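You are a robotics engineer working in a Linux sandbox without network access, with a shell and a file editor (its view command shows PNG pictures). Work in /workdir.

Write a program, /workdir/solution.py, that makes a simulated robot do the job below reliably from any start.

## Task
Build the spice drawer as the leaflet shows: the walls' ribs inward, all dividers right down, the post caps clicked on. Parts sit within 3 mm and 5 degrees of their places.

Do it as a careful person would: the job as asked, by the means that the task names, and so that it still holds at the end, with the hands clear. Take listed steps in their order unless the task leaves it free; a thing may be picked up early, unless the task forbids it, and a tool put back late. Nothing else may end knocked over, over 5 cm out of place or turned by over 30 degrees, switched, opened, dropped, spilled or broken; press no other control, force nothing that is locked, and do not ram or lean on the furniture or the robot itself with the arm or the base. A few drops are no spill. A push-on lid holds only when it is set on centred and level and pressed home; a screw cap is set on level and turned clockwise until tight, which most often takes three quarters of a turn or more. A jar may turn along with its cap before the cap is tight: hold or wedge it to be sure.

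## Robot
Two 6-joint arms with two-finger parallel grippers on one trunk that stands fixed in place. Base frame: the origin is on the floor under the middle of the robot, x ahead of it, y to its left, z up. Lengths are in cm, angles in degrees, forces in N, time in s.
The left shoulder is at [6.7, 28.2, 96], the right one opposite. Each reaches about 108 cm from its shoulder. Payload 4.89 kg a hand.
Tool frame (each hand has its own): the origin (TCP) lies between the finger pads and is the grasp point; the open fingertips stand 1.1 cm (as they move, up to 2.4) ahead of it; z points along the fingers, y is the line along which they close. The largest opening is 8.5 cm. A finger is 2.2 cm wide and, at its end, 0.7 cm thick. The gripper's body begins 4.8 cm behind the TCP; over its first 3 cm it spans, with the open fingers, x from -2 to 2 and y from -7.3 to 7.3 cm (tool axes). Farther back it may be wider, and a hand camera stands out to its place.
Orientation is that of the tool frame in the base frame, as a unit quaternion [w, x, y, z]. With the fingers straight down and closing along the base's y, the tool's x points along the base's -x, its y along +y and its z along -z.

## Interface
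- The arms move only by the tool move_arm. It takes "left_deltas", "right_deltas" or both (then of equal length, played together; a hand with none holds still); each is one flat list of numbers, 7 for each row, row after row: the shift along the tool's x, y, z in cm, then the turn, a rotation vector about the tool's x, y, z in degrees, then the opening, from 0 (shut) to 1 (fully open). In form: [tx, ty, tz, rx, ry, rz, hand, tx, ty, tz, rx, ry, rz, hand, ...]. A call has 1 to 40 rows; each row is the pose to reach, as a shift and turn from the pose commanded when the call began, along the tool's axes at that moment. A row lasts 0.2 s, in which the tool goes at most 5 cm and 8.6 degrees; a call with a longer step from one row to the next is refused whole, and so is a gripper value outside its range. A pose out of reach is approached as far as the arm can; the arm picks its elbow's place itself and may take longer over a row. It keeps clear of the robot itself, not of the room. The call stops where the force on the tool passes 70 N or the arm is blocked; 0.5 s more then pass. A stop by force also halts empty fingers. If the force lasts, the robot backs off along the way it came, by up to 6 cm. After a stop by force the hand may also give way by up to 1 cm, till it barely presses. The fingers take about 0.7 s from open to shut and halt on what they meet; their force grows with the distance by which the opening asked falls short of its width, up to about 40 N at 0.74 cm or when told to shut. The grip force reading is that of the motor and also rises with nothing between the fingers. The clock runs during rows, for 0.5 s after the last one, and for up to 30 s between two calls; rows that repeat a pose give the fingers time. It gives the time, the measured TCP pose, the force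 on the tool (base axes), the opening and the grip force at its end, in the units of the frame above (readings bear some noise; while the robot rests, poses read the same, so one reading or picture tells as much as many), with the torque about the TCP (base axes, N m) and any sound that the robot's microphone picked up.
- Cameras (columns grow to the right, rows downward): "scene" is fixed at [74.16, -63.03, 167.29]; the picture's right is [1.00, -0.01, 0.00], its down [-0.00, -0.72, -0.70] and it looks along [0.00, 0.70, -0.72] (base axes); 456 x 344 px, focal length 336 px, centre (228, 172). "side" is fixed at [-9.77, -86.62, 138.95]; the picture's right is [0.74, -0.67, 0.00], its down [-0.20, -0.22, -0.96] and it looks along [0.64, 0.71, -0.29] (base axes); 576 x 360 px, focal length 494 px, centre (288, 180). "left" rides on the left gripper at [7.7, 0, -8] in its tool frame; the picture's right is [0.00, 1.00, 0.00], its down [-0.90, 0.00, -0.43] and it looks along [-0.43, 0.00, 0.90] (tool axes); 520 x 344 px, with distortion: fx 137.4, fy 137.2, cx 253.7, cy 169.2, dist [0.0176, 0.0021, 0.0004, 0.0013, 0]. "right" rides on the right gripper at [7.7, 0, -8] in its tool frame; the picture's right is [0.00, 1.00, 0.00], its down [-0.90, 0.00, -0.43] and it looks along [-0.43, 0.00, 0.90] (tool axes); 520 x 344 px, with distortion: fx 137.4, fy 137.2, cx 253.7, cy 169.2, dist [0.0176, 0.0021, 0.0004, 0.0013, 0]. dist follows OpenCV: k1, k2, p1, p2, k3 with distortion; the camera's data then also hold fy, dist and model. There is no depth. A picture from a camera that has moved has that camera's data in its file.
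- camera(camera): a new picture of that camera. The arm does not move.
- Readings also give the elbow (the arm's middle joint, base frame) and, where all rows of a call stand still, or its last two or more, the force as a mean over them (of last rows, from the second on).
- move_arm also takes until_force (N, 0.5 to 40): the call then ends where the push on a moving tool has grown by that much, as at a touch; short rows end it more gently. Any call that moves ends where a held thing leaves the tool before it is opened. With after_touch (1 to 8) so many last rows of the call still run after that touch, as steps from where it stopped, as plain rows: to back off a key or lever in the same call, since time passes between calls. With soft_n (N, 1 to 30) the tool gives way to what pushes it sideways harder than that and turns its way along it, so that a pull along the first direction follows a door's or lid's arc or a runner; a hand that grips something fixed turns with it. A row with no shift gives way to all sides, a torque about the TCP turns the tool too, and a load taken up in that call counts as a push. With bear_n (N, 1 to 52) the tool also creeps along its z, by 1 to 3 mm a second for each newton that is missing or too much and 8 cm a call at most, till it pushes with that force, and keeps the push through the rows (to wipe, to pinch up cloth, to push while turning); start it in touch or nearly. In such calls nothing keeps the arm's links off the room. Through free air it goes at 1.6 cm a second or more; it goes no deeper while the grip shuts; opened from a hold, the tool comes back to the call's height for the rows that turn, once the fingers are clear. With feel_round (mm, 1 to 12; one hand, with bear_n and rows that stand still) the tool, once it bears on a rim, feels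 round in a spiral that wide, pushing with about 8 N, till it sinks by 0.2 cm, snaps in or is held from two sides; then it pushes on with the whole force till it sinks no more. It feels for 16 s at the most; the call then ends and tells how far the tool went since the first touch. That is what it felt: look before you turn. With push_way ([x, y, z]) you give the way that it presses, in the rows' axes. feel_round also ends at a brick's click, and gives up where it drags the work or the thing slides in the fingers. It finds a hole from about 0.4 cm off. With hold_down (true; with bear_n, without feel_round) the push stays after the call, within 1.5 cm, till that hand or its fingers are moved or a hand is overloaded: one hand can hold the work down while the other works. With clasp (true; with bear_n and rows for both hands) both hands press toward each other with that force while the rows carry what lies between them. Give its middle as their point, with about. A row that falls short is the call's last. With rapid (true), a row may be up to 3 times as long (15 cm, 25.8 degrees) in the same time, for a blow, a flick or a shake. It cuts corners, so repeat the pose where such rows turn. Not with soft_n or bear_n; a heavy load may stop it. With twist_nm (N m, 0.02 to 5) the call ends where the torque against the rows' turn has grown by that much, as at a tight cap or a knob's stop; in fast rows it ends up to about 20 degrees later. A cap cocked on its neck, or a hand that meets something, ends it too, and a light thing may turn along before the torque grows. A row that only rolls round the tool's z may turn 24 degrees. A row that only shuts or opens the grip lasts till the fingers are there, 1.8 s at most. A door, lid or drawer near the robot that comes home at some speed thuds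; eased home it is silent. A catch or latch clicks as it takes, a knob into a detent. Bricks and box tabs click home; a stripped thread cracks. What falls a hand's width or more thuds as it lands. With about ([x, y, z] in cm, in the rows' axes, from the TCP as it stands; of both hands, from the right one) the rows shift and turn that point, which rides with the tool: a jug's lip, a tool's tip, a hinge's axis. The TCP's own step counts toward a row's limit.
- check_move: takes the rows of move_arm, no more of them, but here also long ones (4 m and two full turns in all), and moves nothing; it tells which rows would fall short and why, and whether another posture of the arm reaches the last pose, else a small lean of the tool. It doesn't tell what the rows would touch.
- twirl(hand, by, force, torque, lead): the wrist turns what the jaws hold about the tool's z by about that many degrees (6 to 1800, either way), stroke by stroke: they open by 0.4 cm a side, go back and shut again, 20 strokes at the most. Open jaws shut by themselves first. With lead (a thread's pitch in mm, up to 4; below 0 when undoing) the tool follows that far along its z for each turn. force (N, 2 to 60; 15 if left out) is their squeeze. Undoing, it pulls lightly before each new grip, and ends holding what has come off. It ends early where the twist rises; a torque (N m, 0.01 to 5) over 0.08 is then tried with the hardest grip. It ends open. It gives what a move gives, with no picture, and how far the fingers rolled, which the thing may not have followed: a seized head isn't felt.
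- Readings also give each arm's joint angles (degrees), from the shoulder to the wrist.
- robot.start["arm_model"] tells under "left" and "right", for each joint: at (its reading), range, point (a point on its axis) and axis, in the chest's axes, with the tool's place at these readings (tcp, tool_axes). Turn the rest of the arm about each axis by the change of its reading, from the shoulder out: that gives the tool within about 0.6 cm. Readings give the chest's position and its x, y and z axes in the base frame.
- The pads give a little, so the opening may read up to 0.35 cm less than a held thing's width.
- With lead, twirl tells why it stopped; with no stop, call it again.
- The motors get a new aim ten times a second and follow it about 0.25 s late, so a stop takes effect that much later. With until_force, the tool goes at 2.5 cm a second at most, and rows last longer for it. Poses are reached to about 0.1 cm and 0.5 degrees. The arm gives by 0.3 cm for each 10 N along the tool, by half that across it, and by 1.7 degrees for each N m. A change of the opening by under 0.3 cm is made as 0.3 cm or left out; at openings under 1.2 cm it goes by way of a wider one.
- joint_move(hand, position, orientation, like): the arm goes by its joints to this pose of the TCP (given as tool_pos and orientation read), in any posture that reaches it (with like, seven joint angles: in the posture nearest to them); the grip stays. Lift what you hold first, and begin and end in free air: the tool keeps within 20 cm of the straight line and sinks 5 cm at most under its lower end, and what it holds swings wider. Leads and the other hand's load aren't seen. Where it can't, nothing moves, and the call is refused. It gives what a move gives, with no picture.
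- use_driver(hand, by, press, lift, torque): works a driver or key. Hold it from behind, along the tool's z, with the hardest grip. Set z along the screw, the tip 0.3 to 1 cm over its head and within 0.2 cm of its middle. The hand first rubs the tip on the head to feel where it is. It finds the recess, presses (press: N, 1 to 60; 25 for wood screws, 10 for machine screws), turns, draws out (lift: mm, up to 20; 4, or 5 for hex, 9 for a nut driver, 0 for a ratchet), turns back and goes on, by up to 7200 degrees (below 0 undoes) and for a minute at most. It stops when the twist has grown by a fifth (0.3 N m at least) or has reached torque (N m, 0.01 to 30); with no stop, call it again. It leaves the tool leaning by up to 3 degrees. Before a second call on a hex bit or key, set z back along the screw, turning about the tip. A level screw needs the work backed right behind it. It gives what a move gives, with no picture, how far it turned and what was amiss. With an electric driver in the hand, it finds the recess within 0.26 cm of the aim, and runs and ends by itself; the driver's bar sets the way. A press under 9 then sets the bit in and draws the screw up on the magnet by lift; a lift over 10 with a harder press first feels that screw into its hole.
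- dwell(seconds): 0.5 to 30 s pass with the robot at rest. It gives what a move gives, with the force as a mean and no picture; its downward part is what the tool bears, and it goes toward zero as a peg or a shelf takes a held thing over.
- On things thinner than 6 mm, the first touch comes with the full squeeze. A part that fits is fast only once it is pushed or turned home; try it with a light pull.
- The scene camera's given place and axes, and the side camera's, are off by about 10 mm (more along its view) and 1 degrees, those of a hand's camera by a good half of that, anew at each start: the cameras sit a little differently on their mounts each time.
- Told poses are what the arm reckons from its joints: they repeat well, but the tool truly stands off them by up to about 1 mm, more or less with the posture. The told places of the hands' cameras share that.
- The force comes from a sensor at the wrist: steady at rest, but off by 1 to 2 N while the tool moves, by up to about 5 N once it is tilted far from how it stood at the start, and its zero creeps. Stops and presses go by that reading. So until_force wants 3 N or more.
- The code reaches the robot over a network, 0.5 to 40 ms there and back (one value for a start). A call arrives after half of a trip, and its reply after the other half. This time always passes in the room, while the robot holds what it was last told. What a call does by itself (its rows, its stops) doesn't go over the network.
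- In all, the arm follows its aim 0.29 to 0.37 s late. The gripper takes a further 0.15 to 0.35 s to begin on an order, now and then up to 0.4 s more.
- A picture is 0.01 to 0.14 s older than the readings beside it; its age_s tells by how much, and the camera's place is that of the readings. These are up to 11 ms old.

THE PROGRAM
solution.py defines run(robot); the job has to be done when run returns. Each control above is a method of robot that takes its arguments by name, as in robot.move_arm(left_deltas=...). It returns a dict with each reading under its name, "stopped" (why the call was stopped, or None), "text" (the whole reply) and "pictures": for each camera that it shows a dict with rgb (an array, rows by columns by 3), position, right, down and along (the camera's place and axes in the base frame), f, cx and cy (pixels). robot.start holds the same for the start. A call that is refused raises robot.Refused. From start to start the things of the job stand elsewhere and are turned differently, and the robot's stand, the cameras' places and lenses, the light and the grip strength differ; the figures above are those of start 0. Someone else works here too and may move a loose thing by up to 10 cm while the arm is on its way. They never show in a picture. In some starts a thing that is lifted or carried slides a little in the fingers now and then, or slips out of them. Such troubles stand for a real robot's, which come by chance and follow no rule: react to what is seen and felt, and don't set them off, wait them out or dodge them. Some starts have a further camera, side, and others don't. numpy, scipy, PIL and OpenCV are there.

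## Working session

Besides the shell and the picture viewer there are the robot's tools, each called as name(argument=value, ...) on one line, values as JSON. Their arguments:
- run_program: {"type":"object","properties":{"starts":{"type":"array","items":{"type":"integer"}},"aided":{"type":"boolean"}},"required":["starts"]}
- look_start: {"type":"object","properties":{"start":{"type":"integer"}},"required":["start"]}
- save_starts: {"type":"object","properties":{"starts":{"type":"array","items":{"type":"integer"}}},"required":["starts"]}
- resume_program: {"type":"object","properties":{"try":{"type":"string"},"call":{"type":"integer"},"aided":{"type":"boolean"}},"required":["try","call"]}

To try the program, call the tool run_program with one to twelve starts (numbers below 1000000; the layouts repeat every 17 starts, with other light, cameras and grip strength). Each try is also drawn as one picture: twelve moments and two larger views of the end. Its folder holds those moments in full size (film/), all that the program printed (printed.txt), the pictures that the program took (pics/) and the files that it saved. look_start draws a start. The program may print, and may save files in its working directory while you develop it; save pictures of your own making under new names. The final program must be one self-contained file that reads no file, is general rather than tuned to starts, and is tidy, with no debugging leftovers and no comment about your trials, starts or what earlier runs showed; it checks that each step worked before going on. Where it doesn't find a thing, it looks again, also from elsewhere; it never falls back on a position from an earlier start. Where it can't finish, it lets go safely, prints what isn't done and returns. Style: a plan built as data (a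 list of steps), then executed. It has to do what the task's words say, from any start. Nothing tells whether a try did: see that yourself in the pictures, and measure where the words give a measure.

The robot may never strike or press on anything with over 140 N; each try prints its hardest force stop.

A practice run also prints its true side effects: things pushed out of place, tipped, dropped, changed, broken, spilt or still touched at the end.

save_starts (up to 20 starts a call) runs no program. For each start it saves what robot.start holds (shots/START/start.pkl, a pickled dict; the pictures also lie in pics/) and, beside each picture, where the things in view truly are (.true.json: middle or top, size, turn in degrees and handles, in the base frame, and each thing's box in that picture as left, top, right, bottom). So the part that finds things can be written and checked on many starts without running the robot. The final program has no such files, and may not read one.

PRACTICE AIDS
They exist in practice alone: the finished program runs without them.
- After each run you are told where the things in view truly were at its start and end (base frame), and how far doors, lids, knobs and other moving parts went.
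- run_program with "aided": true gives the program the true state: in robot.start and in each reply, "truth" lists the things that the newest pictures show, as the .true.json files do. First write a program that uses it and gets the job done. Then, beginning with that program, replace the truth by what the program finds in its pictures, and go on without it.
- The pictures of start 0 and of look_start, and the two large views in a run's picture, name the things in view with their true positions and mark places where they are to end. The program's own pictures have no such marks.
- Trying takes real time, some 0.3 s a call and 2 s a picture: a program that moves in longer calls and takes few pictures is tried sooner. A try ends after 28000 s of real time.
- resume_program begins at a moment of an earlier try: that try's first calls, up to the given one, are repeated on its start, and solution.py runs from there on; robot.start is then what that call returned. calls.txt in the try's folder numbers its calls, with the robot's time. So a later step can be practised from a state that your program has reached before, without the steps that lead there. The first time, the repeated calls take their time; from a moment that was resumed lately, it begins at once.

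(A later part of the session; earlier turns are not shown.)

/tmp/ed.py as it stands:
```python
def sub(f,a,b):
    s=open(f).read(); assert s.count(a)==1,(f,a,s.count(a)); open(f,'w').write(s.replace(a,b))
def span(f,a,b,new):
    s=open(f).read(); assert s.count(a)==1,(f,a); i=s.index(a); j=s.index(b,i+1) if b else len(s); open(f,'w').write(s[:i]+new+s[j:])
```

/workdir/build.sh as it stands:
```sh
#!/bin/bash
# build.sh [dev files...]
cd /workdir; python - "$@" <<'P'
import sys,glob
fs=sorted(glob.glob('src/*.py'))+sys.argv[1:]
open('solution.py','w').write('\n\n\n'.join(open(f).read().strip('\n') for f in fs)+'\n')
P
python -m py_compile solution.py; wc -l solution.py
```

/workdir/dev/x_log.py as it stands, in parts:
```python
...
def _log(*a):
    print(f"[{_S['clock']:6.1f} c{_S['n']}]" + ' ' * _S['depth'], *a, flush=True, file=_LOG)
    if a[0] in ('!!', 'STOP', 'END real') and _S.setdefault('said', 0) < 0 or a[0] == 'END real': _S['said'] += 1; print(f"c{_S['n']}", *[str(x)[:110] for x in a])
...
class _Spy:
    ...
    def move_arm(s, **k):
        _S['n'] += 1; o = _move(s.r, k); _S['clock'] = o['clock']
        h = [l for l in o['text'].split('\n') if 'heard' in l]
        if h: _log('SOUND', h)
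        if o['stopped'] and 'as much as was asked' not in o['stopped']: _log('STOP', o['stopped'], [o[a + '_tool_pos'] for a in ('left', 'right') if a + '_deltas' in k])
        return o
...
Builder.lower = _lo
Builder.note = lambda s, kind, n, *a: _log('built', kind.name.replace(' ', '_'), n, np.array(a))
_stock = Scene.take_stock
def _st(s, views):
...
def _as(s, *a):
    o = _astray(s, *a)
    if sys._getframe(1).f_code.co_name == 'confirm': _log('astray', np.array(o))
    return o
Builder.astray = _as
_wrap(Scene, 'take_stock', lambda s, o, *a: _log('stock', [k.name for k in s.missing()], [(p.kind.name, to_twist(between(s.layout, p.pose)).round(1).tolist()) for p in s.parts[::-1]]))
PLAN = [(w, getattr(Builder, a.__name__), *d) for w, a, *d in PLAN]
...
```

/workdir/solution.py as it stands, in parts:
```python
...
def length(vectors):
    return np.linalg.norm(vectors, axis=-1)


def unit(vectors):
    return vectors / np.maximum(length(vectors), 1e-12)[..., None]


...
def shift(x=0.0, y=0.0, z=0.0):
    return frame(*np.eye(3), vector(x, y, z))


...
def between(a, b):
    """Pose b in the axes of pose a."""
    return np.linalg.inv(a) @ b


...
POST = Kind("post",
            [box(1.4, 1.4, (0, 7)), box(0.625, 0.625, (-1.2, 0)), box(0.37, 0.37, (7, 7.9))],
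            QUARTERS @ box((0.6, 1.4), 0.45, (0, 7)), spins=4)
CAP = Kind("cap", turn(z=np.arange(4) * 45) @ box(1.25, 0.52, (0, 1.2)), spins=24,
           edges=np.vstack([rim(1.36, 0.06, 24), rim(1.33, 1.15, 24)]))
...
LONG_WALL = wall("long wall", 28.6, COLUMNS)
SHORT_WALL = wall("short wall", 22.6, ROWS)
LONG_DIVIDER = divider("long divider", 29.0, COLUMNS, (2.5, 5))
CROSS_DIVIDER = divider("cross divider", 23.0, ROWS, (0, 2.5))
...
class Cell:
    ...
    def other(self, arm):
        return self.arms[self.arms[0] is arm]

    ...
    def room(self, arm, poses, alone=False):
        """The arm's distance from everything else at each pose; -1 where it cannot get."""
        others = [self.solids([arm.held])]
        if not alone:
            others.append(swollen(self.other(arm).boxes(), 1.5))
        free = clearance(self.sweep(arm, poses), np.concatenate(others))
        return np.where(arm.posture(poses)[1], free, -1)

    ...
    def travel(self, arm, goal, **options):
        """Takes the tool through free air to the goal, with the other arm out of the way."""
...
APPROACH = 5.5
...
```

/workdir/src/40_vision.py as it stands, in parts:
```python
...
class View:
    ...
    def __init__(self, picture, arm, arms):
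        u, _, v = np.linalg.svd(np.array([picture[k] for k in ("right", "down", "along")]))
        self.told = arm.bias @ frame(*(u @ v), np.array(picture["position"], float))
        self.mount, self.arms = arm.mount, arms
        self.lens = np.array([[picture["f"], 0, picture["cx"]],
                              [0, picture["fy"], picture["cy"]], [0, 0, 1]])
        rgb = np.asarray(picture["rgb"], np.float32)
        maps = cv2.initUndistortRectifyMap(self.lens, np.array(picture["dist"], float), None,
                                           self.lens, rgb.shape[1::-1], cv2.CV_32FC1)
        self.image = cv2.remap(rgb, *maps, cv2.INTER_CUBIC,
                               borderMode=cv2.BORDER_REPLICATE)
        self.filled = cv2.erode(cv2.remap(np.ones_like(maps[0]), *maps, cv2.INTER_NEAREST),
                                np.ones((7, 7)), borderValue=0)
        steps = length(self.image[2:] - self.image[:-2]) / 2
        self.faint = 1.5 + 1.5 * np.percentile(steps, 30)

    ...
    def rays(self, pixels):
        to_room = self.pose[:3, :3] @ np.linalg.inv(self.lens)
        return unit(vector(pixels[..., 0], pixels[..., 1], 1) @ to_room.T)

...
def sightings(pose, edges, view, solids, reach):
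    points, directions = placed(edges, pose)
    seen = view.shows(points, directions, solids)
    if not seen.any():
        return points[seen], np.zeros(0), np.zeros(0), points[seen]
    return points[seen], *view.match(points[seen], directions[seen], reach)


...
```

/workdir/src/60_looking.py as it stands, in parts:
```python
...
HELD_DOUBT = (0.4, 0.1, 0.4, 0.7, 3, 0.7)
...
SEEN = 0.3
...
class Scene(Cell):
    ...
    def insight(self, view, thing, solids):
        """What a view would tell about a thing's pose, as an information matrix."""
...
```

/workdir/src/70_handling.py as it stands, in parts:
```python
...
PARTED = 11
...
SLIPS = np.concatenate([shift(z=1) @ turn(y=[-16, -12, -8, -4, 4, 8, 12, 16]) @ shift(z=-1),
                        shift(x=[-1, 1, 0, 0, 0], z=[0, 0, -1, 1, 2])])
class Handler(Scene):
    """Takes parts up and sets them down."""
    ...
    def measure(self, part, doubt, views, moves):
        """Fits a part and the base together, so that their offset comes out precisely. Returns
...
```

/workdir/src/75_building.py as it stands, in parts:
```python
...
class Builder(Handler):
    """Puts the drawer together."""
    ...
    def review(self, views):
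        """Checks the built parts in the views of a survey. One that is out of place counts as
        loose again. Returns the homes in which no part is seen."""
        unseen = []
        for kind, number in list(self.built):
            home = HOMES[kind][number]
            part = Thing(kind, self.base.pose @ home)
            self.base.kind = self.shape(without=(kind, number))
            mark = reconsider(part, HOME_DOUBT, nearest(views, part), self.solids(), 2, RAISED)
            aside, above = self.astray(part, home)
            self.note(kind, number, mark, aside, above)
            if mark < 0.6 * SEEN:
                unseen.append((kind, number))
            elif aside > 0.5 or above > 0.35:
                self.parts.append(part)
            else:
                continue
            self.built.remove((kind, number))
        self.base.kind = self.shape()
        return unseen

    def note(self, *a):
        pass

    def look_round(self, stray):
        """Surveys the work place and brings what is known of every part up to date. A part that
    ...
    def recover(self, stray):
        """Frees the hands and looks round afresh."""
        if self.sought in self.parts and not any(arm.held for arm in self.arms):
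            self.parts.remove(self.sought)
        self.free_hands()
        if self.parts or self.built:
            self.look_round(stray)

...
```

View /workdir/runs/016_start113/film.png

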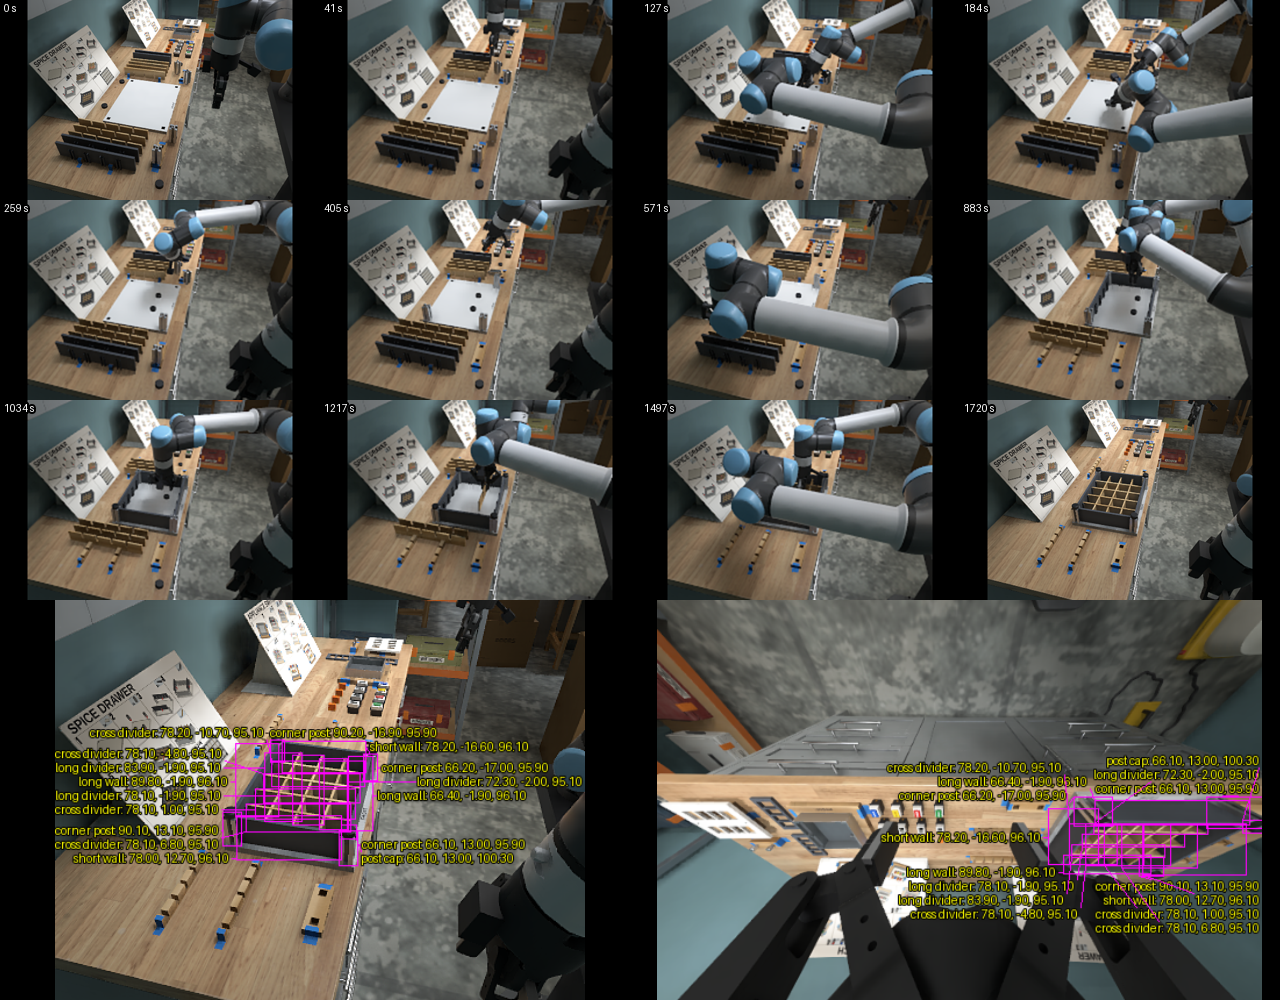

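```bash
cd /workdir; sed -n '1,45p' runs/016_start116/log.txt | cut -c1-260; grep -n -B12 -A12 "slipped out" runs/016_start113/log.txt | cut -c1-220
```

```text
[   0.0 c0] get_bearings
[  64.7 c46]  take_stock <20>
[  64.7 c46]   stock [] [('post', [-13.5, 31.0, -0.1, 0.1, 0.0, -0.4]), ('post', [-8.5, -23.1, -0.5, 0.1, -0.1, 40.6]), ('post', [-12.6, 19.9, -0.2, 9.5, 89.7, -11.6]), ('post', [-15.7, -38.9, -0.2, 56.9, 77.3, -58.1]), ('cap', [-10.9, 41.3, -1.6, 0.0, 0.0, 0.
[  64.7 c46] stage_caps
[  64.7 c46]  scheme cap@[94.23 16.75 91.  ] [-5.  5.  0.]
[  64.7 c46]   -> left set 0 x-0.3 z0.6 t18 rest None
[  64.7 c46]  inspect left cap@[94.23 16.75 91.  ]
[ 101.5 c50]   locate [ 0.03  0.04  0.   -0.01  0.01  0.  ] q 0.59 [24.95 37.  ]
[ 101.5 c50]   inspected [17.  13.9 -1.6 -0.   0.   0.1] up [-0. -0.  1.]
[ 101.5 c50]  scheme cap@[94.26 16.79 91.  ] [-5.  5.  0.]
[ 101.5 c50]   -> left set 0 x-0.3 z0.6 t18 rest None
[ 101.5 c50]  take left cap@[94.26 16.79 91.  ] <<run_path>.Grasps object at 0x7efe222ce190> 11 [v,v]
[ 109.2 c53]   locate [ 0.01 -0.   -0.   -0.   -0.    0.  ] q 0.62 [26.32 38.  ]
[ 114.7 c56]   gap 2.75 36.7 F [0.2, -0.3, 1.0]
[ 116.5 c57]  leave left [-5.  5.  0.]
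[ 116.5 c57]   hover left [-5.  5.  0.]
[ 130.0 c63]    measure 3 part [ 0.    0.03 -0.02 -0.21 -1.74  0.  ] base [-0.01 -0.05 -0.02] q 0.59 0.73 rel [-5.07  5.15  2.52]
[ 133.9 c65]   feel 4 left 0.30 F [0.2, 0.6, 0.1] T [-0.09, 0.03, 0.03] miss [ 0.01 -0.03  0.3 ]
[ 133.9 c65]   let_go left
[ 138.4 c67]  scheme cap@[ 94.6  -13.98  91.  ] [-5. -5.  0.]
[ 138.4 c67]   -> right set 0 x-0.3 z0.6 t18 rest None
[ 138.4 c67]  inspect right cap@[ 94.6  -13.98  91.  ]
[ 151.5 c72]   locate [-0.04  0.04  0.   -0.01  0.01  0.  ] q 0.52 [22.42 38.  ]
[ 151.5 c72]   inspected [ 17.3 -16.8  -1.6  -0.    0.    0.1] up [-0. -0.  1.]
[ 151.5 c72]  scheme cap@[ 94.57 -13.94  91.  ] [-5. -5.  0.]
[ 151.5 c72]   -> right set 0 x-0.3 z0.6 t18 rest None
[ 151.5 c72]  take right cap@[ 94.57 -13.94  91.  ] <<run_path>.Grasps object at 0x7efe222ce190> 11 [v,v]
[ 158.7 c75]   locate [-0.    0.    0.   -0.01  0.01  0.  ] q 0.56 [24.83 39.  ]
[ 164.4 c78]   gap 0.0 27.1 F [0.5, -0.5, 0.6]
[ 166.3 c79]   !! Lost the right hand missed its grip
[ 166.3 c79] recover
[ 166.3 c79]  free_hands
[ 239.8 c125]  review <20>
[ 239.8 c125]  take_stock <20>
[ 239.8 c125]   stock [] [('cap', [17.1, -10.8, -1.6, -0.0, 0.0, 0.1]), ('post', [-13.5, 31.0, -0.1, 0.4, -0.1, -0.1]), ('post', [-8.5, -23.1, -0.5, 0.2, -0.1, 41.0]), ('post', [-12.6, 19.9, -0.3, 10.2, 89.3, -11.0]), ('post', [-15.7, -38.9, -0.2, 57.3, 77.3, 
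[ 239.8 c125] stage_caps
[ 239.8 c125]  scheme cap@[94.34 -7.88 91.  ] [-5. -5.  0.]
[ 239.8 c125]   -> right set 0 x0.4 z0.7 t-24 rest None
[ 239.8 c125]  inspect right cap@[94.34 -7.88 91.  ]
[ 260.1 c129]   locate [-0.02  0.05  0.    0.   -0.    0.  ] q 0.51 [23.04 38.  ]
[ 260.1 c129]   inspected [ 17.1 -10.7  -1.6  -0.    0.    0.1] up [-0. -0.  1.]
[ 260.1 c129]  scheme cap@[94.32 -7.83 91.  ] [-5. -5.  0.]
[ 260.1 c129]   -> right set 0 x0.4 z0.7 t-24 rest None
[ 260.1 c129]  take right cap@[94.32 -7.83 91.  ] <<run_path>.Grasps object at 0x7efe222ce190> 4 [v,v]
[ 264.9 c132]   locate [ 0.   -0.02 -0.    0.01  0.01 -0.01] q 0.57 [27.67 38.  ]
95-[ 376.6 c181]   -> right set 0 x0.5 z4.0 t-30 rest None
96-[ 376.6 c181]  inspect right post@[ 72.52 -31.73  92.11]
97-[ 385.0 c185]   locate [-0.01 -0.    0.09 -0.28  0.34  0.08] q 0.48 [ 60.9 125. ]
98-[ 385.0 c185]   inspected [ -9.7 -29.7  -0.4  -0.1  -0.   54.4] up [-0. -0.  1.]
99-[ 385.0 c185]  scheme post@[ 72.51 -31.74  92.2 ] [ 12. -15.   0.]
100-[ 385.0 c185]   -> right set 0 x0.5 z4.0 t-30 rest None
101-[ 385.0 c185]  take right post@[ 72.51 -31.74  92.2 ] <<run_path>.Grasps object at 0x7f85fcfc86e0> 23 [v,v]
102-[ 390.9 c188]   locate [-0.   -0.01  0.   -0.06  0.01  0.04] q 0.46 [ 46.14 112.  ]
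103-[ 396.8 c191]   gap 2.79 46.3 F [-0.9, -1.8, 0.3]
104-[ 398.9 c192]  insert right [ 12. -15.   0.]
105-[ 398.9 c192]   hover right [ 12. -15.   0.]
106-[ 401.7 c193]    STOP stopped in row 9 (right hand): the held thing left the tool; the commanded pose is now the measured one [[79.84, -23.37, 106.8]]
107:[ 401.7 c193]    !! Lost a post slipped out of the right hand
108-[ 401.7 c193] recover
109-[ 401.7 c193]  free_hands
110-[ 475.4 c239]  review <20>
111-[ 475.4 c239]   built post 2 [ 0.52  0.07 -0.14]
112-[ 475.4 c239]   built post 3 [ 0.54  0.08 -0.15]
113-[ 475.4 c239]   built post 0 [ 0.5   0.09 -0.1 ]
114-[ 475.4 c239]  take_stock <20>
115-[ 475.4 c239]   stock [] [('post', [-5.9, -28.6, -0.1, -100.0, 25.2, 132.2]), ('cap', [-16.3, 38.8, -1.6, 0.0, 0.0, 0.0]), ('cap', [-9.8, -40.8, -1.6, 0.0, 0.0, 0.0]), ('cap', [-5.0, 5.0, 0.0, -0.1, 0.0, -45.0]), ('c
116-[ 475.4 c239] install post [0,1,2,3]
117-[ 475.4 c239]  scheme post@[ 76.35 -30.68  92.49] [ 12. -15.   0.]
118-[ 475.4 c239]   -> right set 0 x0.5 z3.1 t-30 rest None
119-[ 475.4 c239]  inspect right post@[ 76.35 -30.68  92.49]
```

```bash
cd /workdir; awk 'length>100{print FILENAME":"FNR": "$0}' src/*.py; python - <<'P'
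import re,glob
s=''.join(open(f).read() for f in sorted(glob.glob('/workdir/src/*.py')))
names=set(re.findall(r'def (\w+)',s))|set(re.findall(r'^([A-Z_]+) =',s,re.M))
print([n for n in names if len(re.findall(r'\b'+n+r'\b',s))<2])
P
grep -h -B4 "left the tool" runs/01[0-3]*/log.txt runs/015*/log.txt runs/016*/log.txt | grep -v DROP | cut -c1-200 | tail -60
```

```text
src/40_vision.py:135:                 points, offset, sure, rates = sightings(part.pose, part.kind.edges, view, solids, reach)
src/40_vision.py:314:             near = unit(toward) @ unit(own.sum(1)).T > np.cos(np.arctan(0.6 * spans / length(toward)))[:, None]
src/40_vision.py:316:         votes, weights, found = sparse.hstack(votes, "csr"), length(rays[:, 0] - rays[:, 1]) ** 0.5, []
src/60_looking.py:265:         known = [np.diag([4.0, 4, 4, 0.1, 0.1, 0.1]) + sum(self.insight(v, thing, solids) for v in views)
src/70_handling.py:89:         self.travel(arm, part.pose @ tool @ shift(z=-(PARTED if self.other(arm).held else APPROACH)))
src/70_handling.py:123:                 if min(*self.room(giver, out[k], alone=True), *self.room(taker, into[k], alone=True),
src/70_handling.py:185:             if self.measure(part, HELD_DOUBT, views, between(arm.hold, SLIPS @ arm.hold)) < SEEN / 2:
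[]
--
[1100.9 c536]    locate [-0.01  0.    0.   -0.    0.   -0.  ] q 0.49 [24.24 36.  ]
[1106.4 c539]    gap 2.75 40.0 F [-0.9, 2.8, 1.2]
[1108.2 c540]  insert left [12. 15.  7.]
[1108.2 c540]   hover left [12. 15.  7.]
[1110.3 c541]    STOP stopped in row 8 (left hand): the held thing left the tool; the commanded pose is now the measured one
--
[ 406.1 c205]    -> left x0.0 z4.1 t-8 rest None
[ 406.1 c205]   take left long wall@[89.23 40.28 91.53] 44 [v,v]
[ 417.4 c209]    locate [ 0.02  0.06 -0.07  0.82 -0.04  0.  ] q 0.47 [112.41 203.  ]
[ 423.0 c212]    gap 0.81 51.3 F [-0.6, 0.3, 0.6]
[ 425.3 c213]    STOP stopped in row 6 (left hand): the held thing left the tool; the commanded pose is now the measured one
--
[ 746.1 c364]    locate [-0.    0.    0.01 -0.07 -0.04  0.04] q 0.51 [ 48.48 106.  ]
[ 751.8 c367]    gap 0.81 50.9 F [-0.6, -0.4, 0.7]
[ 753.9 c368]  insert right [  0. -15.   0.]
[ 753.9 c368]   hover right [  0. -15.   0.]
[ 755.5 c369]    STOP stopped in row 4 (right hand): the held thing left the tool; the commanded pose is now the measured one
--
[ 428.9 c201]    -> left x-0.2 z4.7 t45 rest None
[ 428.9 c201]   take left post@[74.81  2.92 93.97] 147 [v,v]
[ 434.7 c203]    locate [ 0.05  0.   -0.06  0.13 -1.07 -0.11] q 0.46 [27.54 79.  ]
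[ 440.4 c206]    gap 2.81 27.8 F [-0.4, 0.8, 2.0]
[ 442.2 c207]    STOP stopped in row 5 (left hand): the held thing left the tool; the commanded pose is now the measured one
--
[ 794.2 c371]   locate [-0.03  0.07 -0.05  1.1  -0.04 -0.15] q 0.53 [ 89.67 166.  ]
[ 794.2 c371]   scheme short wall@[ 84.39 -36.65  91.48] [  0. -15.   0.]
[ 794.2 c371]    -> right x2.9 z4.1 t0 rest None
[ 794.2 c371]   take right short wall@[ 84.39 -36.65  91.48] 214 [v,v]
[ 798.3 c373]    STOP stopped in row 3 (right hand): the held thing left the tool; the commanded pose is now the measured one
--
[ 332.4 c159]   locate [ 0.01  0.   -0.    0.04  0.01 -0.21] q 0.40 [ 43.3 112. ]
[ 338.4 c162]   gap 2.8 34.8 F [-0.7, 0.9, 0.8]
[ 340.2 c163]  insert right [ 12. -15.   0.]
[ 340.2 c163]   hover right [ 12. -15.   0.]
[ 346.2 c164]    STOP stopped in row 22 (right hand): the held thing left the tool; the commanded pose is now the measured one [[88.78, -21.57, 101.39]]
--
[1584.8 c713]   gap 0.6 34.2 F [-0.3, 0.9, -0.1]
[1587.0 c714]  insert left [5.8 0.  0. ]
[1587.0 c714]   hover left [5.8 0.  0. ]
[1593.6 c716]    SOUND ['heard: thud']
[1593.6 c716]    STOP stopped in row 10 (left hand): the held thing left the tool; the commanded pose is now the measured one [[77.63, 15.87, 113.01]]
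--
[ 669.0 c325]   gap 0.8 42.2 F [-0.2, -0.6, 0.6]
[ 671.2 c326]  insert right [  0. -15.   0.]
[ 671.2 c326]   hover right [  0. -15.   0.]
[ 673.2 c327]    SOUND ['heard: thud']
[ 673.2 c327]    STOP stopped in row 6 (right hand): the held thing left the tool; the commanded pose is now the measured one [[86.39, -32.74, 110.53]]
--
[ 990.7 c476]   -> right set 0 x0.0 z0.3 t-0 rest None
[ 990.7 c476]  take right cap@[ 68.95 -35.15  91.  ] <<run_path>.Grasps object at 0x7f8c68e6a2c0> 8 [v,v]
[ 997.0 c479]   locate [-0.    0.02  0.    0.01  0.01 -0.01] q 0.56 [22.68 37.  ]
[1002.7 c482]   gap 2.73 42.8 F [0.6, 0.3, 0.3]
[1004.4 c483]   STOP stopped in row 5 (right hand): the held thing left the tool; the commanded pose is now the measured one [[68.93, -35.22, 96.24]]
--
[ 390.9 c188]   locate [-0.   -0.01  0.   -0.06  0.01  0.04] q 0.46 [ 46.14 112.  ]
[ 396.8 c191]   gap 2.79 46.3 F [-0.9, -1.8, 0.3]
[ 398.9 c192]  insert right [ 12. -15.   0.]
[ 398.9 c192]   hover right [ 12. -15.   0.]
[ 401.7 c193]    STOP stopped in row 9 (right hand): the held thing left the tool; the commanded pose is now the measured one [[79.84, -23.37, 106.8]]
```

```bash
cd /workdir; cp -r src v/src_016; python - <<'P'
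exec(open('/tmp/ed.py').read())
f='src/40_vision.py'
sub(f,'''                points, offset, sure, rates = sightings(part.pose, part.kind.edges, view, solids, reach)
''','''                points, offset, sure, rates = sightings(part.pose, part.kind.edges, view,
                                                        solids, reach)
''')
sub(f,'''            near = unit(toward) @ unit(own.sum(1)).T > np.cos(np.arctan(0.6 * spans / length(toward)))[:, None]
''','''            cone = np.cos(np.arctan(0.6 * spans / length(toward)))
            near = unit(toward) @ unit(own.sum(1)).T > cone[:, None]
''')
sub(f,'''        votes, weights, found = sparse.hstack(votes, "csr"), length(rays[:, 0] - rays[:, 1]) ** 0.5, []
''','''        votes, found = sparse.hstack(votes, "csr"), []
        weights = length(rays[:, 0] - rays[:, 1]) ** 0.5
''')
sub(f,'''cv2.INTER_CUBIC,
                               borderMode=cv2.BORDER_REPLICATE)''','''cv2.INTER_CUBIC, borderMode=cv2.BORDER_REPLICATE)''')
f='src/60_looking.py'
sub(f,'''        known = [np.diag([4.0, 4, 4, 0.1, 0.1, 0.1]) + sum(self.insight(v, thing, solids) for v in views)
                 for thing in things]
''','''        known = [sum((self.insight(view, thing, solids) for view in views),
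                     np.diag([4.0, 4, 4, 0.1, 0.1, 0.1])) for thing in things]
''')
f='src/70_handling.py'
sub(f,'''        self.travel(arm, part.pose @ tool @ shift(z=-(PARTED if self.other(arm).held else APPROACH)))
''','''        back = PARTED if self.other(arm).held else APPROACH
        self.travel(arm, part.pose @ tool @ shift(z=-back))
''')
sub(f,'''                if min(*self.room(giver, out[k], alone=True), *self.room(taker, into[k], alone=True),
                       *(apart - 2)) > 2:
''','''                rooms = self.room(giver, out[k], alone=True), self.room(taker, into[k], alone=True)
                if np.min(rooms) > 2 and apart.min() > 4:
''')
sub(f,'''            if self.measure(part, HELD_DOUBT, views, between(arm.hold, SLIPS @ arm.hold)) < SEEN / 2:
''','''            slips = between(arm.hold, SLIPS @ arm.hold)
            if self.measure(part, HELD_DOUBT, views, slips) < SEEN / 2:
''')
f='src/75_building.py'
sub(f,'''            self.note(kind, number, mark, aside, above)
''','')
sub(f,'''    def note(self, *a):
        pass

''','')
f='dev/x_log.py'
sub(f,'''Builder.note = lambda s, kind, n, *a: _log('built', kind.name.replace(' ', '_'), n, np.array(a))
''','')
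sub(f,'''_log('astray', np.array(o))
''','''_log('astray', np.array(o))
    if sys._getframe(1).f_code.co_name == 'review':
        L = sys._getframe(1).f_locals; _log('built', L['kind'].name.replace(' ', '_'), L['number'], np.array([L['mark'], *o]))
''')
P
cat > dev/x_drop.py <<'P'
_DROP = dict(rng=None, left=None, arm=None, done=set())
_P = {CAP: 0.1, POST: 0.22, LONG_WALL: 0.3, SHORT_WALL: 0.3, LONG_DIVIDER: 0.33, CROSS_DIVIDER: 0.28}
_seize0 = Handler.seize
def _seize(s, arm, part, *a):
    _seize0(s, arm, part, *a)
    if _DROP['rng'] is None: _DROP['rng'] = np.random.default_rng(int(abs(s.layout[:2, 3]).sum() * 1e5) % 99991)
    rng = _DROP['rng']; key = (part.kind.name, len(s.built))
    if key not in _DROP['done'] and rng.random() < _P[part.kind]:
        _DROP.update(left=int(rng.uniform(4, 20) if rng.random() < 0.85 else rng.uniform(20, 32)), arm=arm)
    _DROP['done'].add(key)
Handler.seize = _seize
def _move(r, k):
    arm = _DROP['arm']; name = arm and arm.name + '_deltas'
    if name in k and _DROP['left'] is not None:
        rows = np.reshape(k[name], (-1, 7)); at = _DROP['left']
        if not arm.held: _DROP['left'] = None
        elif at >= len(rows): _DROP['left'] -= len(rows)
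        else:
            _DROP['left'] = None
            rows = np.vstack([rows, rows[-1:], rows[-1:]])[:at + 3][:40]; rows[at:, 6] = min((arm.gap + 0.6) / 8.5, 1)
            o = dict(r.move_arm(**{name: rows.ravel().tolist()})); o['stopped'] = 'DROP: the held thing left the tool'
            return o
    return r.move_arm(**k)
_attempt = Builder.attempt
def _att(s, action, *details):
    stuck, n = 0, 0
    while True:
        mark = (len(s.built), len(_DROP['done']))
        try:
            if n: s.recover(stray=stuck > 0)
            return action(s, *details)
        except Trouble:
            n += 1; stuck = stuck + 1 if mark == (len(s.built), len(_DROP['done'])) else 0
            if stuck > 2: raise
Builder.attempt = _att
P
./build.sh; awk 'length>100' solution.py; python -m pyflakes solution.py 2>&1 | head
```

```text
1872 solution.py
python3.13: No module named pyflakes
```

```bash
cd /workdir; ./build.sh dev/x_drop.py dev/x_log.py; grep -n "def _move" solution.py
```

```text
2022 solution.py
1886:def _move(r, k):
1919:def _move(r, k): return r.move_arm(**k)
```

```bash
cd /workdir; ./build.sh dev/x_log.py dev/x_drop.py; grep -n "def _move\|^PLAN\|^def run" solution.py
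```

```text
2022 solution.py
1845:PLAN = [
1861:def run(robot):
1882:def _move(r, k): return r.move_arm(**k)
1981:PLAN = [(w, getattr(Builder, a.__name__), *d) for w, a, *d in PLAN]
1983:def run(robot):
1999:def _move(r, k):
```

run_program(starts=[118,119,120,121,122,123,124,125], aided=true)

```text
start 118: the program ran to its end; ended at 2436 s after 1184 calls; force stops 0; side effects: none; picture: runs/017_start118/film.png
truly, at the start (base frame, cm): corner post middle [68.6, 18.1, 95.1], turned 92.0 degrees; corner post middle [62.6, -27.8, 95.5], turned 174.0 degrees; corner post middle [63.8, 24.0, 95.9], turned -90.0 degrees; corner post middle [68.2, -44.0, 95.5], turned 163.0 degrees; long wall middle [84.3, 25.6, 95.1], turned 0.0 degrees; short wall middle [84.3, -43.3, 95.1], turned 180.0 degrees; long wall middle [84.3, 29.2, 95.1], turned 0.0 degrees; short wall middle [84.3, -46.9, 95.1], turned 180.0 degrees; long divider middle [84.3, 14.5, 94.1], turned 0.0 degrees; long divider middle [84.7, 18.1, 94.1], turned 0.0 degrees; long divider middle [84.3, 21.7, 94.1], turned 0.0 degrees; cross divider middle [84.3, -28.5, 94.1], turned 0.0 degrees; cross divider middle [84.3, -32.1, 94.1], turned 0.0 degrees; cross divider middle [84.3, -35.7, 94.1], turned 0.0 degrees; cross divider middle [84.3, -39.3, 94.1], turned 0.0 degrees; post cap middle [71.1, 34.3, 91.6], turned 131.0 degrees
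truly, at the end (base frame, cm): corner post middle [85.2, 8.1, 95.9], turned 90.0 degrees; corner post middle [85.2, -21.9, 95.9], turned -90.0 degrees; corner post middle [61.2, 8.0, 95.9], turned -89.0 degrees; corner post middle [61.2, -22.0, 95.9], turned 90.0 degrees; long wall middle [84.8, -6.9, 96.1], turned 90.0 degrees; short wall middle [73.1, 7.7, 96.1], turned -180.0 degrees; long wall middle [61.6, -7.0, 96.1], turned -90.0 degrees; short wall middle [73.2, -21.6, 96.1], turned 0.0 degrees; long divider middle [79.0, -6.9, 95.1], turned -90.0 degrees; long divider middle [73.1, -7.0, 95.1], turned -90.0 degrees; long divider middle [67.3, -6.9, 95.1], turned 90.0 degrees; cross divider middle [83.9, -25.9, 93.4], turned -4.0 degrees; cross divider middle [73.2, -9.9, 95.1], turned 0.0 degrees; cross divider middle [73.1, -4.0, 95.1], turned 0.0 degrees; cross divider middle [73.2, 1.8, 95.1], turned -180.0 degrees; post cap middle [61.2, 8.0, 100.3], turned -165.0 degrees
Stopped, as no hand can take a cross divider from where it lies. Not done: slide in the cross dividers; look the drawer over
c1184 END real 2453 pics 403

start 119: the program ran to its end; ended at 948 s after 468 calls; force stops 0; side effects: none; picture: runs/017_start119/film.png
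truly, at the start (base frame, cm): corner post middle [64.7, 28.4, 95.5], turned -40.0 degrees; corner post middle [62.5, -12.4, 95.5], turned -6.0 degrees; corner post middle [63.8, 39.0, 95.9], turned -90.0 degrees; corner post middle [63.8, -23.0, 95.9], turned -90.0 degrees; long wall middle [84.3, 40.6, 95.1], turned 0.0 degrees; short wall middle [84.3, -28.3, 95.1], turned 180.0 degrees; long wall middle [84.3, 44.2, 95.1], turned 0.0 degrees; short wall middle [84.3, -31.9, 95.1], turned 180.0 degrees; long divider middle [84.3, 29.5, 94.1], turned 0.0 degrees; long divider middle [84.3, 33.1, 94.1], turned 0.0 degrees; long divider middle [84.3, 36.7, 94.1], turned 0.0 degrees; cross divider middle [84.3, -13.5, 94.1], turned 0.0 degrees; cross divider middle [84.3, -17.1, 94.1], turned 0.0 degrees; cross divider middle [84.3, -20.7, 94.1], turned 0.0 degrees; cross divider middle [84.3, -24.3, 94.1], turned 0.0 degrees; post cap middle [65.9, 51.6, 91.6], turned 171.0 degrees
truly, at the end (base frame, cm): corner post middle [84.0, 23.0, 95.9], turned 0.0 degrees; corner post middle [59.9, 23.0, 95.9], turned 0.0 degrees; corner post middle [59.9, -7.0, 95.9], turned -88.0 degrees; corner post middle [84.0, -7.0, 95.9], turned 90.0 degrees; long wall middle [84.4, 40.4, 93.9], turned 0.0 degrees; short wall middle [84.3, -28.3, 95.1], turned 180.0 degrees; long wall middle [60.2, 8.1, 96.1], turned -90.0 degrees; short wall middle [84.3, -31.9, 95.1], turned 180.0 degrees; long divider middle [84.3, 29.5, 94.1], turned 0.0 degrees; long divider middle [84.3, 33.1, 94.1], turned 0.0 degrees; long divider middle [84.4, 36.5, 94.1], turned 0.0 degrees; cross divider middle [84.6, -13.6, 94.1], turned 0.0 degrees; cross divider middle [84.3, -17.3, 94.1], turned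 0.0 degrees; cross divider middle [84.3, -20.7, 94.1], turned 0.0 degrees; cross divider middle [84.3, -24.3, 94.1], turned 0.0 degrees; post cap middle [65.9, 51.6, 91.6], turned 171.0 degrees
Stopped, as no hand can take a long wall from where it lies. Not done: slide in the far long wall; slide in the short walls; push the frame back; click on the four caps; slide in the long dividers; slide in the cross dividers; look the drawer over
c468 END real 1210 pics 178

start 120: the program ran to its end; ended at 1015 s after 483 calls; force stops 0; side effects: none; picture: runs/017_start120/film.png
truly, at the start (base frame, cm): corner post middle [67.1, 11.4, 93.3], turned -138.0 degrees; corner post middle [73.1, -27.9, 92.7], turned -71.0 degrees; corner post middle [69.8, 31.4, 95.5], turned -74.0 degrees; corner post middle [68.0, -45.3, 92.4], turned 0.0 degrees; long wall middle [89.3, 25.6, 95.1], turned 0.0 degrees; short wall middle [89.3, -43.3, 95.1], turned 180.0 degrees; long wall middle [89.3, 29.2, 95.1], turned 0.0 degrees; short wall middle [89.3, -46.9, 95.1], turned 180.0 degrees; long divider middle [89.3, 14.5, 94.1], turned 0.0 degrees; long divider middle [89.3, 18.1, 94.1], turned 0.0 degrees; long divider middle [89.3, 21.7, 94.1], turned 0.0 degrees; cross divider middle [89.3, -28.5, 94.1], turned 0.0 degrees; cross divider middle [89.3, -32.1, 94.1], turned 0.0 degrees; cross divider middle [89.3, -35.7, 94.1], turned 0.0 degrees; cross divider middle [89.3, -39.3, 94.1], turned 0.0 degrees; post cap middle [78.8, 38.2, 91.6], turned 70.0 degrees
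truly, at the end (base frame, cm): corner post middle [84.8, -22.0, 95.9], turned -90.0 degrees; corner post middle [84.8, 7.9, 95.9], turned 180.0 degrees; corner post middle [60.8, 8.0, 95.9], turned -90.0 degrees; corner post middle [60.8, -22.1, 95.9], turned 90.0 degrees; long wall middle [84.4, -7.1, 96.1], turned 90.0 degrees; short wall middle [72.7, -21.7, 96.1], turned 0.0 degrees; long wall middle [61.1, -7.0, 96.1], turned -90.0 degrees; short wall middle [89.2, -43.4, 93.9], turned 180.0 degrees; long divider middle [89.3, 14.5, 94.1], turned 0.0 degrees; long divider middle [89.3, 18.1, 94.1], turned 0.0 degrees; long divider middle [89.3, 21.7, 94.1], turned 0.0 degrees; cross divider middle [89.3, -28.5, 94.1], turned 0.0 degrees; cross divider middle [89.3, -32.1, 94.1], turned 0.0 degrees; cross divider middle [89.3, -35.7, 94.1], turned 0.0 degrees; cross divider middle [89.4, -39.2, 94.1], turned 0.0 degrees; post cap middle [78.8, 38.2, 91.6], turned 70.0 degrees
Stopped, as no hand can take a short wall from where it lies. Not done: slide in the short walls; push the frame back; click on the four caps; slide in the long dividers; slide in the cross dividers; look the drawer over
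c483 END real 1259 pics 166

start 121: the program ran to its end; ended at 658 s after 319 calls; force stops 0; side effects: none; picture: runs/017_start121/film.png
truly, at the start (base frame, cm): corner post middle [59.8, 26.7, 95.5], turned -25.0 degrees; corner post middle [69.1, -23.5, 95.5], turned 177.0 degrees; corner post middle [63.8, 34.0, 95.9], turned -90.0 degrees; corner post middle [68.5, -31.5, 95.5], turned -137.0 degrees; long wall middle [84.3, 35.6, 95.1], turned 0.0 degrees; short wall middle [84.3, -33.3, 95.1], turned 180.0 degrees; long wall middle [84.3, 39.2, 95.1], turned 0.0 degrees; short wall middle [84.3, -36.9, 95.1], turned 180.0 degrees; long divider middle [84.3, 24.5, 94.1], turned 0.0 degrees; long divider middle [84.3, 28.1, 94.1], turned 0.0 degrees; long divider middle [84.3, 31.7, 94.1], turned 0.0 degrees; cross divider middle [84.3, -18.5, 94.1], turned 0.0 degrees; cross divider middle [84.3, -22.1, 94.1], turned 0.0 degrees; cross divider middle [84.3, -25.7, 94.1], turned 0.0 degrees; cross divider middle [84.3, -29.3, 94.1], turned 0.0 degrees; post cap middle [71.2, 46.9, 91.6], turned -40.0 degrees
truly, at the end (base frame, cm): corner post middle [89.3, 18.0, 95.9], turned 0.0 degrees; corner post middle [86.4, -16.3, 92.4], turned 47.0 degrees; corner post middle [65.3, 18.0, 95.9], turned -90.0 degrees; corner post middle [65.3, -12.0, 95.9], turned -179.0 degrees; long wall middle [84.3, 35.6, 95.1], turned 0.0 degrees; short wall middle [84.3, -33.3, 95.1], turned 180.0 degrees; long wall middle [84.3, 39.2, 95.1], turned 0.0 degrees; short wall middle [84.3, -36.9, 95.1], turned 180.0 degrees; long divider middle [84.3, 24.5, 94.1], turned 0.0 degrees; long divider middle [84.3, 28.1, 94.1], turned 0.0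 degrees; long divider middle [84.3, 31.7, 94.1], turned 0.0 degrees; cross divider middle [84.3, -18.7, 94.1], turned 0.0 degrees; cross divider middle [84.3, -22.1, 94.1], turned 0.0 degrees; cross divider middle [84.3, -25.7, 94.1], turned 0.0 degrees; cross divider middle [84.3, -29.3, 94.1], turned 0.0 degrees; post cap middle [71.2, 46.9, 91.6], turned -40.0 degrees
Stopped, as no hand can take a post from where it lies. Not done: set in the four posts; slide in the near long wall; draw the frame within reach; slide in the far long wall; slide in the short walls; push the frame back; click on the four caps; slide in the long dividers; slide in the cross dividers; look the drawer over
c319 END real 950 pics 125

start 122: the program ran to its end; ended at 915 s after 433 calls; force stops 0; side effects: none; picture: runs/017_start122/film.png
truly, at the start (base frame, cm): corner post middle [68.9, 22.3, 93.3], turned -162.0 degrees; corner post middle [70.6, -22.4, 92.8], turned -87.0 degrees; corner post middle [72.0, 43.6, 95.5], turned 172.0 degrees; corner post middle [71.0, -27.5, 92.9], turned 0.0 degrees; long wall middle [84.3, 35.6, 95.1], turned 0.0 degrees; short wall middle [84.3, -33.3, 95.1], turned 180.0 degrees; long wall middle [84.3, 39.2, 95.1], turned 0.0 degrees; short wall middle [84.3, -36.9, 95.1], turned 180.0 degrees; long divider middle [84.3, 24.5, 94.1], turned 0.0 degrees; long divider middle [84.3, 28.1, 94.1], turned 0.0 degrees; long divider middle [84.3, 31.7, 94.1], turned 0.0 degrees; cross divider middle [84.3, -18.5, 94.1], turned 0.0 degrees; cross divider middle [86.7, -22.1, 94.1], turned 0.0 degrees; cross divider middle [84.3, -25.6, 94.1], turned 0.0 degrees; cross divider middle [84.5, -29.3, 94.1], turned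 0.0 degrees; post cap middle [66.1, 39.8, 91.6], turned -174.0 degrees
truly, at the end (base frame, cm): corner post middle [89.3, -12.1, 95.9], turned 1.0 degrees; corner post middle [65.3, 18.0, 95.9], turned -91.0 degrees; corner post middle [81.2, 26.3, 93.8], turned 0.0 degrees; corner post middle [65.3, -12.1, 95.9], turned 1.0 degrees; long wall middle [84.3, 35.6, 95.1], turned 0.0 degrees; short wall middle [84.3, -33.3, 95.1], turned 180.0 degrees; long wall middle [84.3, 39.2, 95.1], turned 0.0 degrees; short wall middle [84.3, -36.9, 95.1], turned 180.0 degrees; long divider middle [84.3, 24.5, 94.1], turned 0.0 degrees; long divider middle [84.3, 28.1, 94.1], turned 0.0 degrees; long divider middle [84.3, 31.7, 94.1], turned 0.0 degrees; cross divider middle [84.3, -18.5, 94.1], turned 0.0 degrees; cross divider middle [86.7, -22.1, 94.1], turned 0.0 degrees; cross divider middle [84.3, -25.6, 94.1], turned 0.0 degrees; cross divider middle [84.5, -29.3, 94.1], turned 0.0 degrees; post cap middle [66.1, 39.8, 91.6], turned -174.0 degrees
Stopped, as a post is not where it was. Not done: set in the four posts; slide in the near long wall; draw the frame within reach; slide in the far long wall; slide in the short walls; push the frame back; click on the four caps; slide in the long dividers; slide in the cross dividers; look the drawer over
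c433 END real 1263 pics 169

start 123: the program ran to its end; ended at 1232 s after 588 calls; force stops 0; side effects: spice long wall on the floor; picture: runs/017_start123/film.png
truly, at the start (base frame, cm): corner post middle [63.8, 27.5, 95.9], turned -90.0 degrees; corner post middle [70.5, -21.4, 92.9], turned -90.0 degrees; corner post middle [63.8, 34.0, 95.9], turned -90.0 degrees; corner post middle [64.4, -32.1, 95.5], turned 34.0 degrees; long wall middle [84.3, 35.6, 95.1], turned 0.0 degrees; short wall middle [84.3, -33.3, 95.1], turned 180.0 degrees; long wall middle [84.3, 39.2, 95.1], turned 0.0 degrees; short wall middle [84.3, -36.9, 95.1], turned 180.0 degrees; long divider middle [84.3, 24.5, 94.1], turned 0.0 degrees; long divider middle [84.3, 28.1, 94.1], turned 0.0 degrees; long divider middle [84.3, 31.7, 94.1], turned 0.0 degrees; cross divider middle [84.3, -18.5, 94.1], turned 0.0 degrees; cross divider middle [85.9, -22.2, 94.1], turned 0.0 degrees; cross divider middle [84.3, -25.7, 94.1], turned 0.0 degrees; cross divider middle [84.3, -29.3, 94.1], turned 0.0 degrees; post cap middle [62.7, 39.2, 91.6], turned -8.0 degrees
truly, at the end (base frame, cm): corner post middle [84.1, 18.0, 95.9], turned -90.0 degrees; corner post middle [60.0, -12.0, 95.9], turned -88.0 degrees; corner post middle [60.0, 18.1, 95.9], turned -90.0 degrees; corner post middle [84.0, -12.0, 95.9], turned 180.0 degrees; long wall middle [60.3, 3.1, 96.1], turned -90.0 degrees; short wall middle [84.3, -33.3, 95.1], turned 180.0 degrees; long wall middle [92.3, 69.9, 0.7], turned 65.0 degrees; short wall middle [84.3, -36.9, 95.1], turned 180.0 degrees; long divider middle [84.3, 24.5, 94.1], turned 0.0 degrees; long divider middle [84.3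, 28.1, 94.1], turned 0.0 degrees; long divider middle [84.3, 31.7, 94.1], turned 0.0 degrees; cross divider middle [84.3, -18.5, 94.1], turned 0.0 degrees; cross divider middle [85.9, -22.3, 94.1], turned 0.0 degrees; cross divider middle [84.3, -25.7, 94.1], turned 0.0 degrees; cross divider middle [84.3, -29.3, 94.1], turned 0.0 degrees; post cap middle [62.7, 39.2, 91.6], turned -8.0 degrees
Stopped, as a long wall is missing. Not done: slide in the far long wall; slide in the short walls; push the frame back; click on the four caps; slide in the long dividers; slide in the cross dividers; look the drawer over
c588 END real 1474 pics 231

start 124: the program ran to its end; ended at 699 s after 346 calls; force stops 0; side effects: spice post on the floor; picture: runs/017_start124/film.png
truly, at the start (base frame, cm): corner post middle [59.9, 28.0, 95.5], turned 150.0 degrees; corner post middle [63.8, -21.5, 95.9], turned -90.0 degrees; corner post middle [63.8, 34.0, 95.9], turned -90.0 degrees; corner post middle [69.6, -26.1, 95.5], turned -173.0 degrees; long wall middle [84.3, 35.7, 95.1], turned 0.0 degrees; short wall middle [84.3, -33.3, 95.1], turned -180.0 degrees; long wall middle [84.3, 39.3, 95.1], turned 0.0 degrees; short wall middle [84.3, -36.9, 95.1], turned -180.0 degrees; long divider middle [84.3, 24.5, 94.1], turned 0.0 degrees; long divider middle [84.3, 28.1, 94.1], turned 0.0 degrees; long divider middle [84.3, 31.7, 94.1], turned 0.0 degrees; cross divider middle [84.3, -18.5, 94.1], turned 0.0 degrees; cross divider middle [84.3, -22.1, 94.1], turned 0.0 degrees; cross divider middle [84.3, -25.7, 94.1], turned 0.0 degrees; cross divider middle [84.3, -29.3, 94.1], turned 0.0 degrees; post cap middle [76.8, 44.5, 91.6], turned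 91.0 degrees
truly, at the end (base frame, cm): corner post middle [65.3, 18.0, 95.9], turned 91.0 degrees; corner post middle [45.7, 51.0, 1.4], turned 54.0 degrees; corner post middle [65.3, -12.0, 95.9], turned -90.0 degrees; corner post middle [89.3, -12.0, 95.9], turned 180.0 degrees; long wall middle [84.3, 35.7, 95.1], turned 0.0 degrees; short wall middle [84.3, -33.3, 95.1], turned -180.0 degrees; long wall middle [84.3, 39.3, 95.1], turned 0.0 degrees; short wall middle [84.3, -36.9, 95.1], turned -180.0 degrees; long divider middle [84.3, 24.5, 94.1], turned 0.0 degrees; long divider middle [84.3, 28.1, 94.1], turned 0.0 degrees; long divider middle [84.3, 31.7, 94.1], turned 0.0 degrees; cross divider middle [84.3, -18.5, 94.1], turned 0.0 degrees; cross divider middle [84.3, -22.1, 94.1], turned 0.0 degrees; cross divider middle [84.3, -25.7, 94.1], turned 0.0 degrees; cross divider middle [84.3, -29.3, 94.1], turned 0.0 degrees; post cap middle [76.8, 44.5, 91.6], turned 91.0 degrees
Stopped, as no hand can take a post from where it lies. Not done: set in the four posts; slide in the near long wall; draw the frame within reach; slide in the far long wall; slide in the short walls; push the frame back; click on the four caps; slide in the long dividers; slide in the cross dividers; look the drawer over
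c346 END real 951 pics 139

start 125: the program ran to its end; ended at 851 s after 423 calls; force stops 0; side effects: spice post on the floor; picture: runs/017_start125/film.png
truly, at the start (base frame, cm): corner post middle [62.1, 13.0, 95.5], turned -145.0 degrees; corner post middle [69.1, -36.2, 95.5], turned 170.0 degrees; corner post middle [63.8, 24.0, 95.9], turned -90.0 degrees; corner post middle [63.8, -38.0, 95.9], turned -90.0 degrees; long wall middle [84.3, 25.6, 95.1], turned 0.0 degrees; short wall middle [84.3, -43.3, 95.1], turned 180.0 degrees; long wall middle [84.3, 29.2, 95.1], turned 0.0 degrees; short wall middle [84.3, -46.9, 95.1], turned 180.0 degrees; long divider middle [84.3, 14.5, 94.1], turned 0.0 degrees; long divider middle [84.3, 18.1, 94.1], turned 0.0 degrees; long divider middle [84.3, 21.7, 94.1], turned 0.0 degrees; cross divider middle [84.3, -28.5, 94.1], turned 0.0 degrees; cross divider middle [84.3, -32.1, 94.1], turned 0.0 degrees; cross divider middle [84.3, -35.7, 94.1], turned 0.0 degrees; cross divider middle [84.3, -39.3, 94.1], turned 0.0 degrees; post cap middle [64.4, 30.1, 91.6], turned -91.0 degrees
truly, at the end (base frame, cm): corner post middle [65.3, 7.9, 95.9], turned -179.0 degrees; corner post middle [65.3, -22.0, 95.9], turned 90.0 degrees; corner post middle [26.8, 57.4, 1.4], turned -94.0 degrees; corner post middle [89.3, -22.1, 95.9], turned -90.0 degrees; long wall middle [84.3, 25.6, 95.1], turned 0.0 degrees; short wall middle [84.3, -43.3, 95.1], turned 180.0 degrees; long wall middle [84.3, 29.2, 95.1], turned 0.0 degrees; short wall middle [84.3, -46.9, 95.1], turned 180.0 degrees; long divider middle [84.3, 14.5, 94.1], turned 0.0 degrees; long divider middle [84.3, 18.1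, 94.1], turned 0.0 degrees; long divider middle [84.3, 21.7, 94.1], turned 0.0 degrees; cross divider middle [84.3, -28.5, 94.1], turned 0.0 degrees; cross divider middle [84.3, -32.1, 94.1], turned 0.0 degrees; cross divider middle [84.3, -35.7, 94.1], turned 0.0 degrees; cross divider middle [84.3, -39.3, 94.1], turned 0.0 degrees; post cap middle [64.4, 30.1, 91.6], turned -91.0 degrees
Stopped, as a post is missing. Not done: set in the four posts; slide in the near long wall; draw the frame within reach; slide in the far long wall; slide in the short walls; push the frame back; click on the four caps; slide in the long dividers; slide in the cross dividers; look the drawer over
c423 END real 1248 pics 169
```

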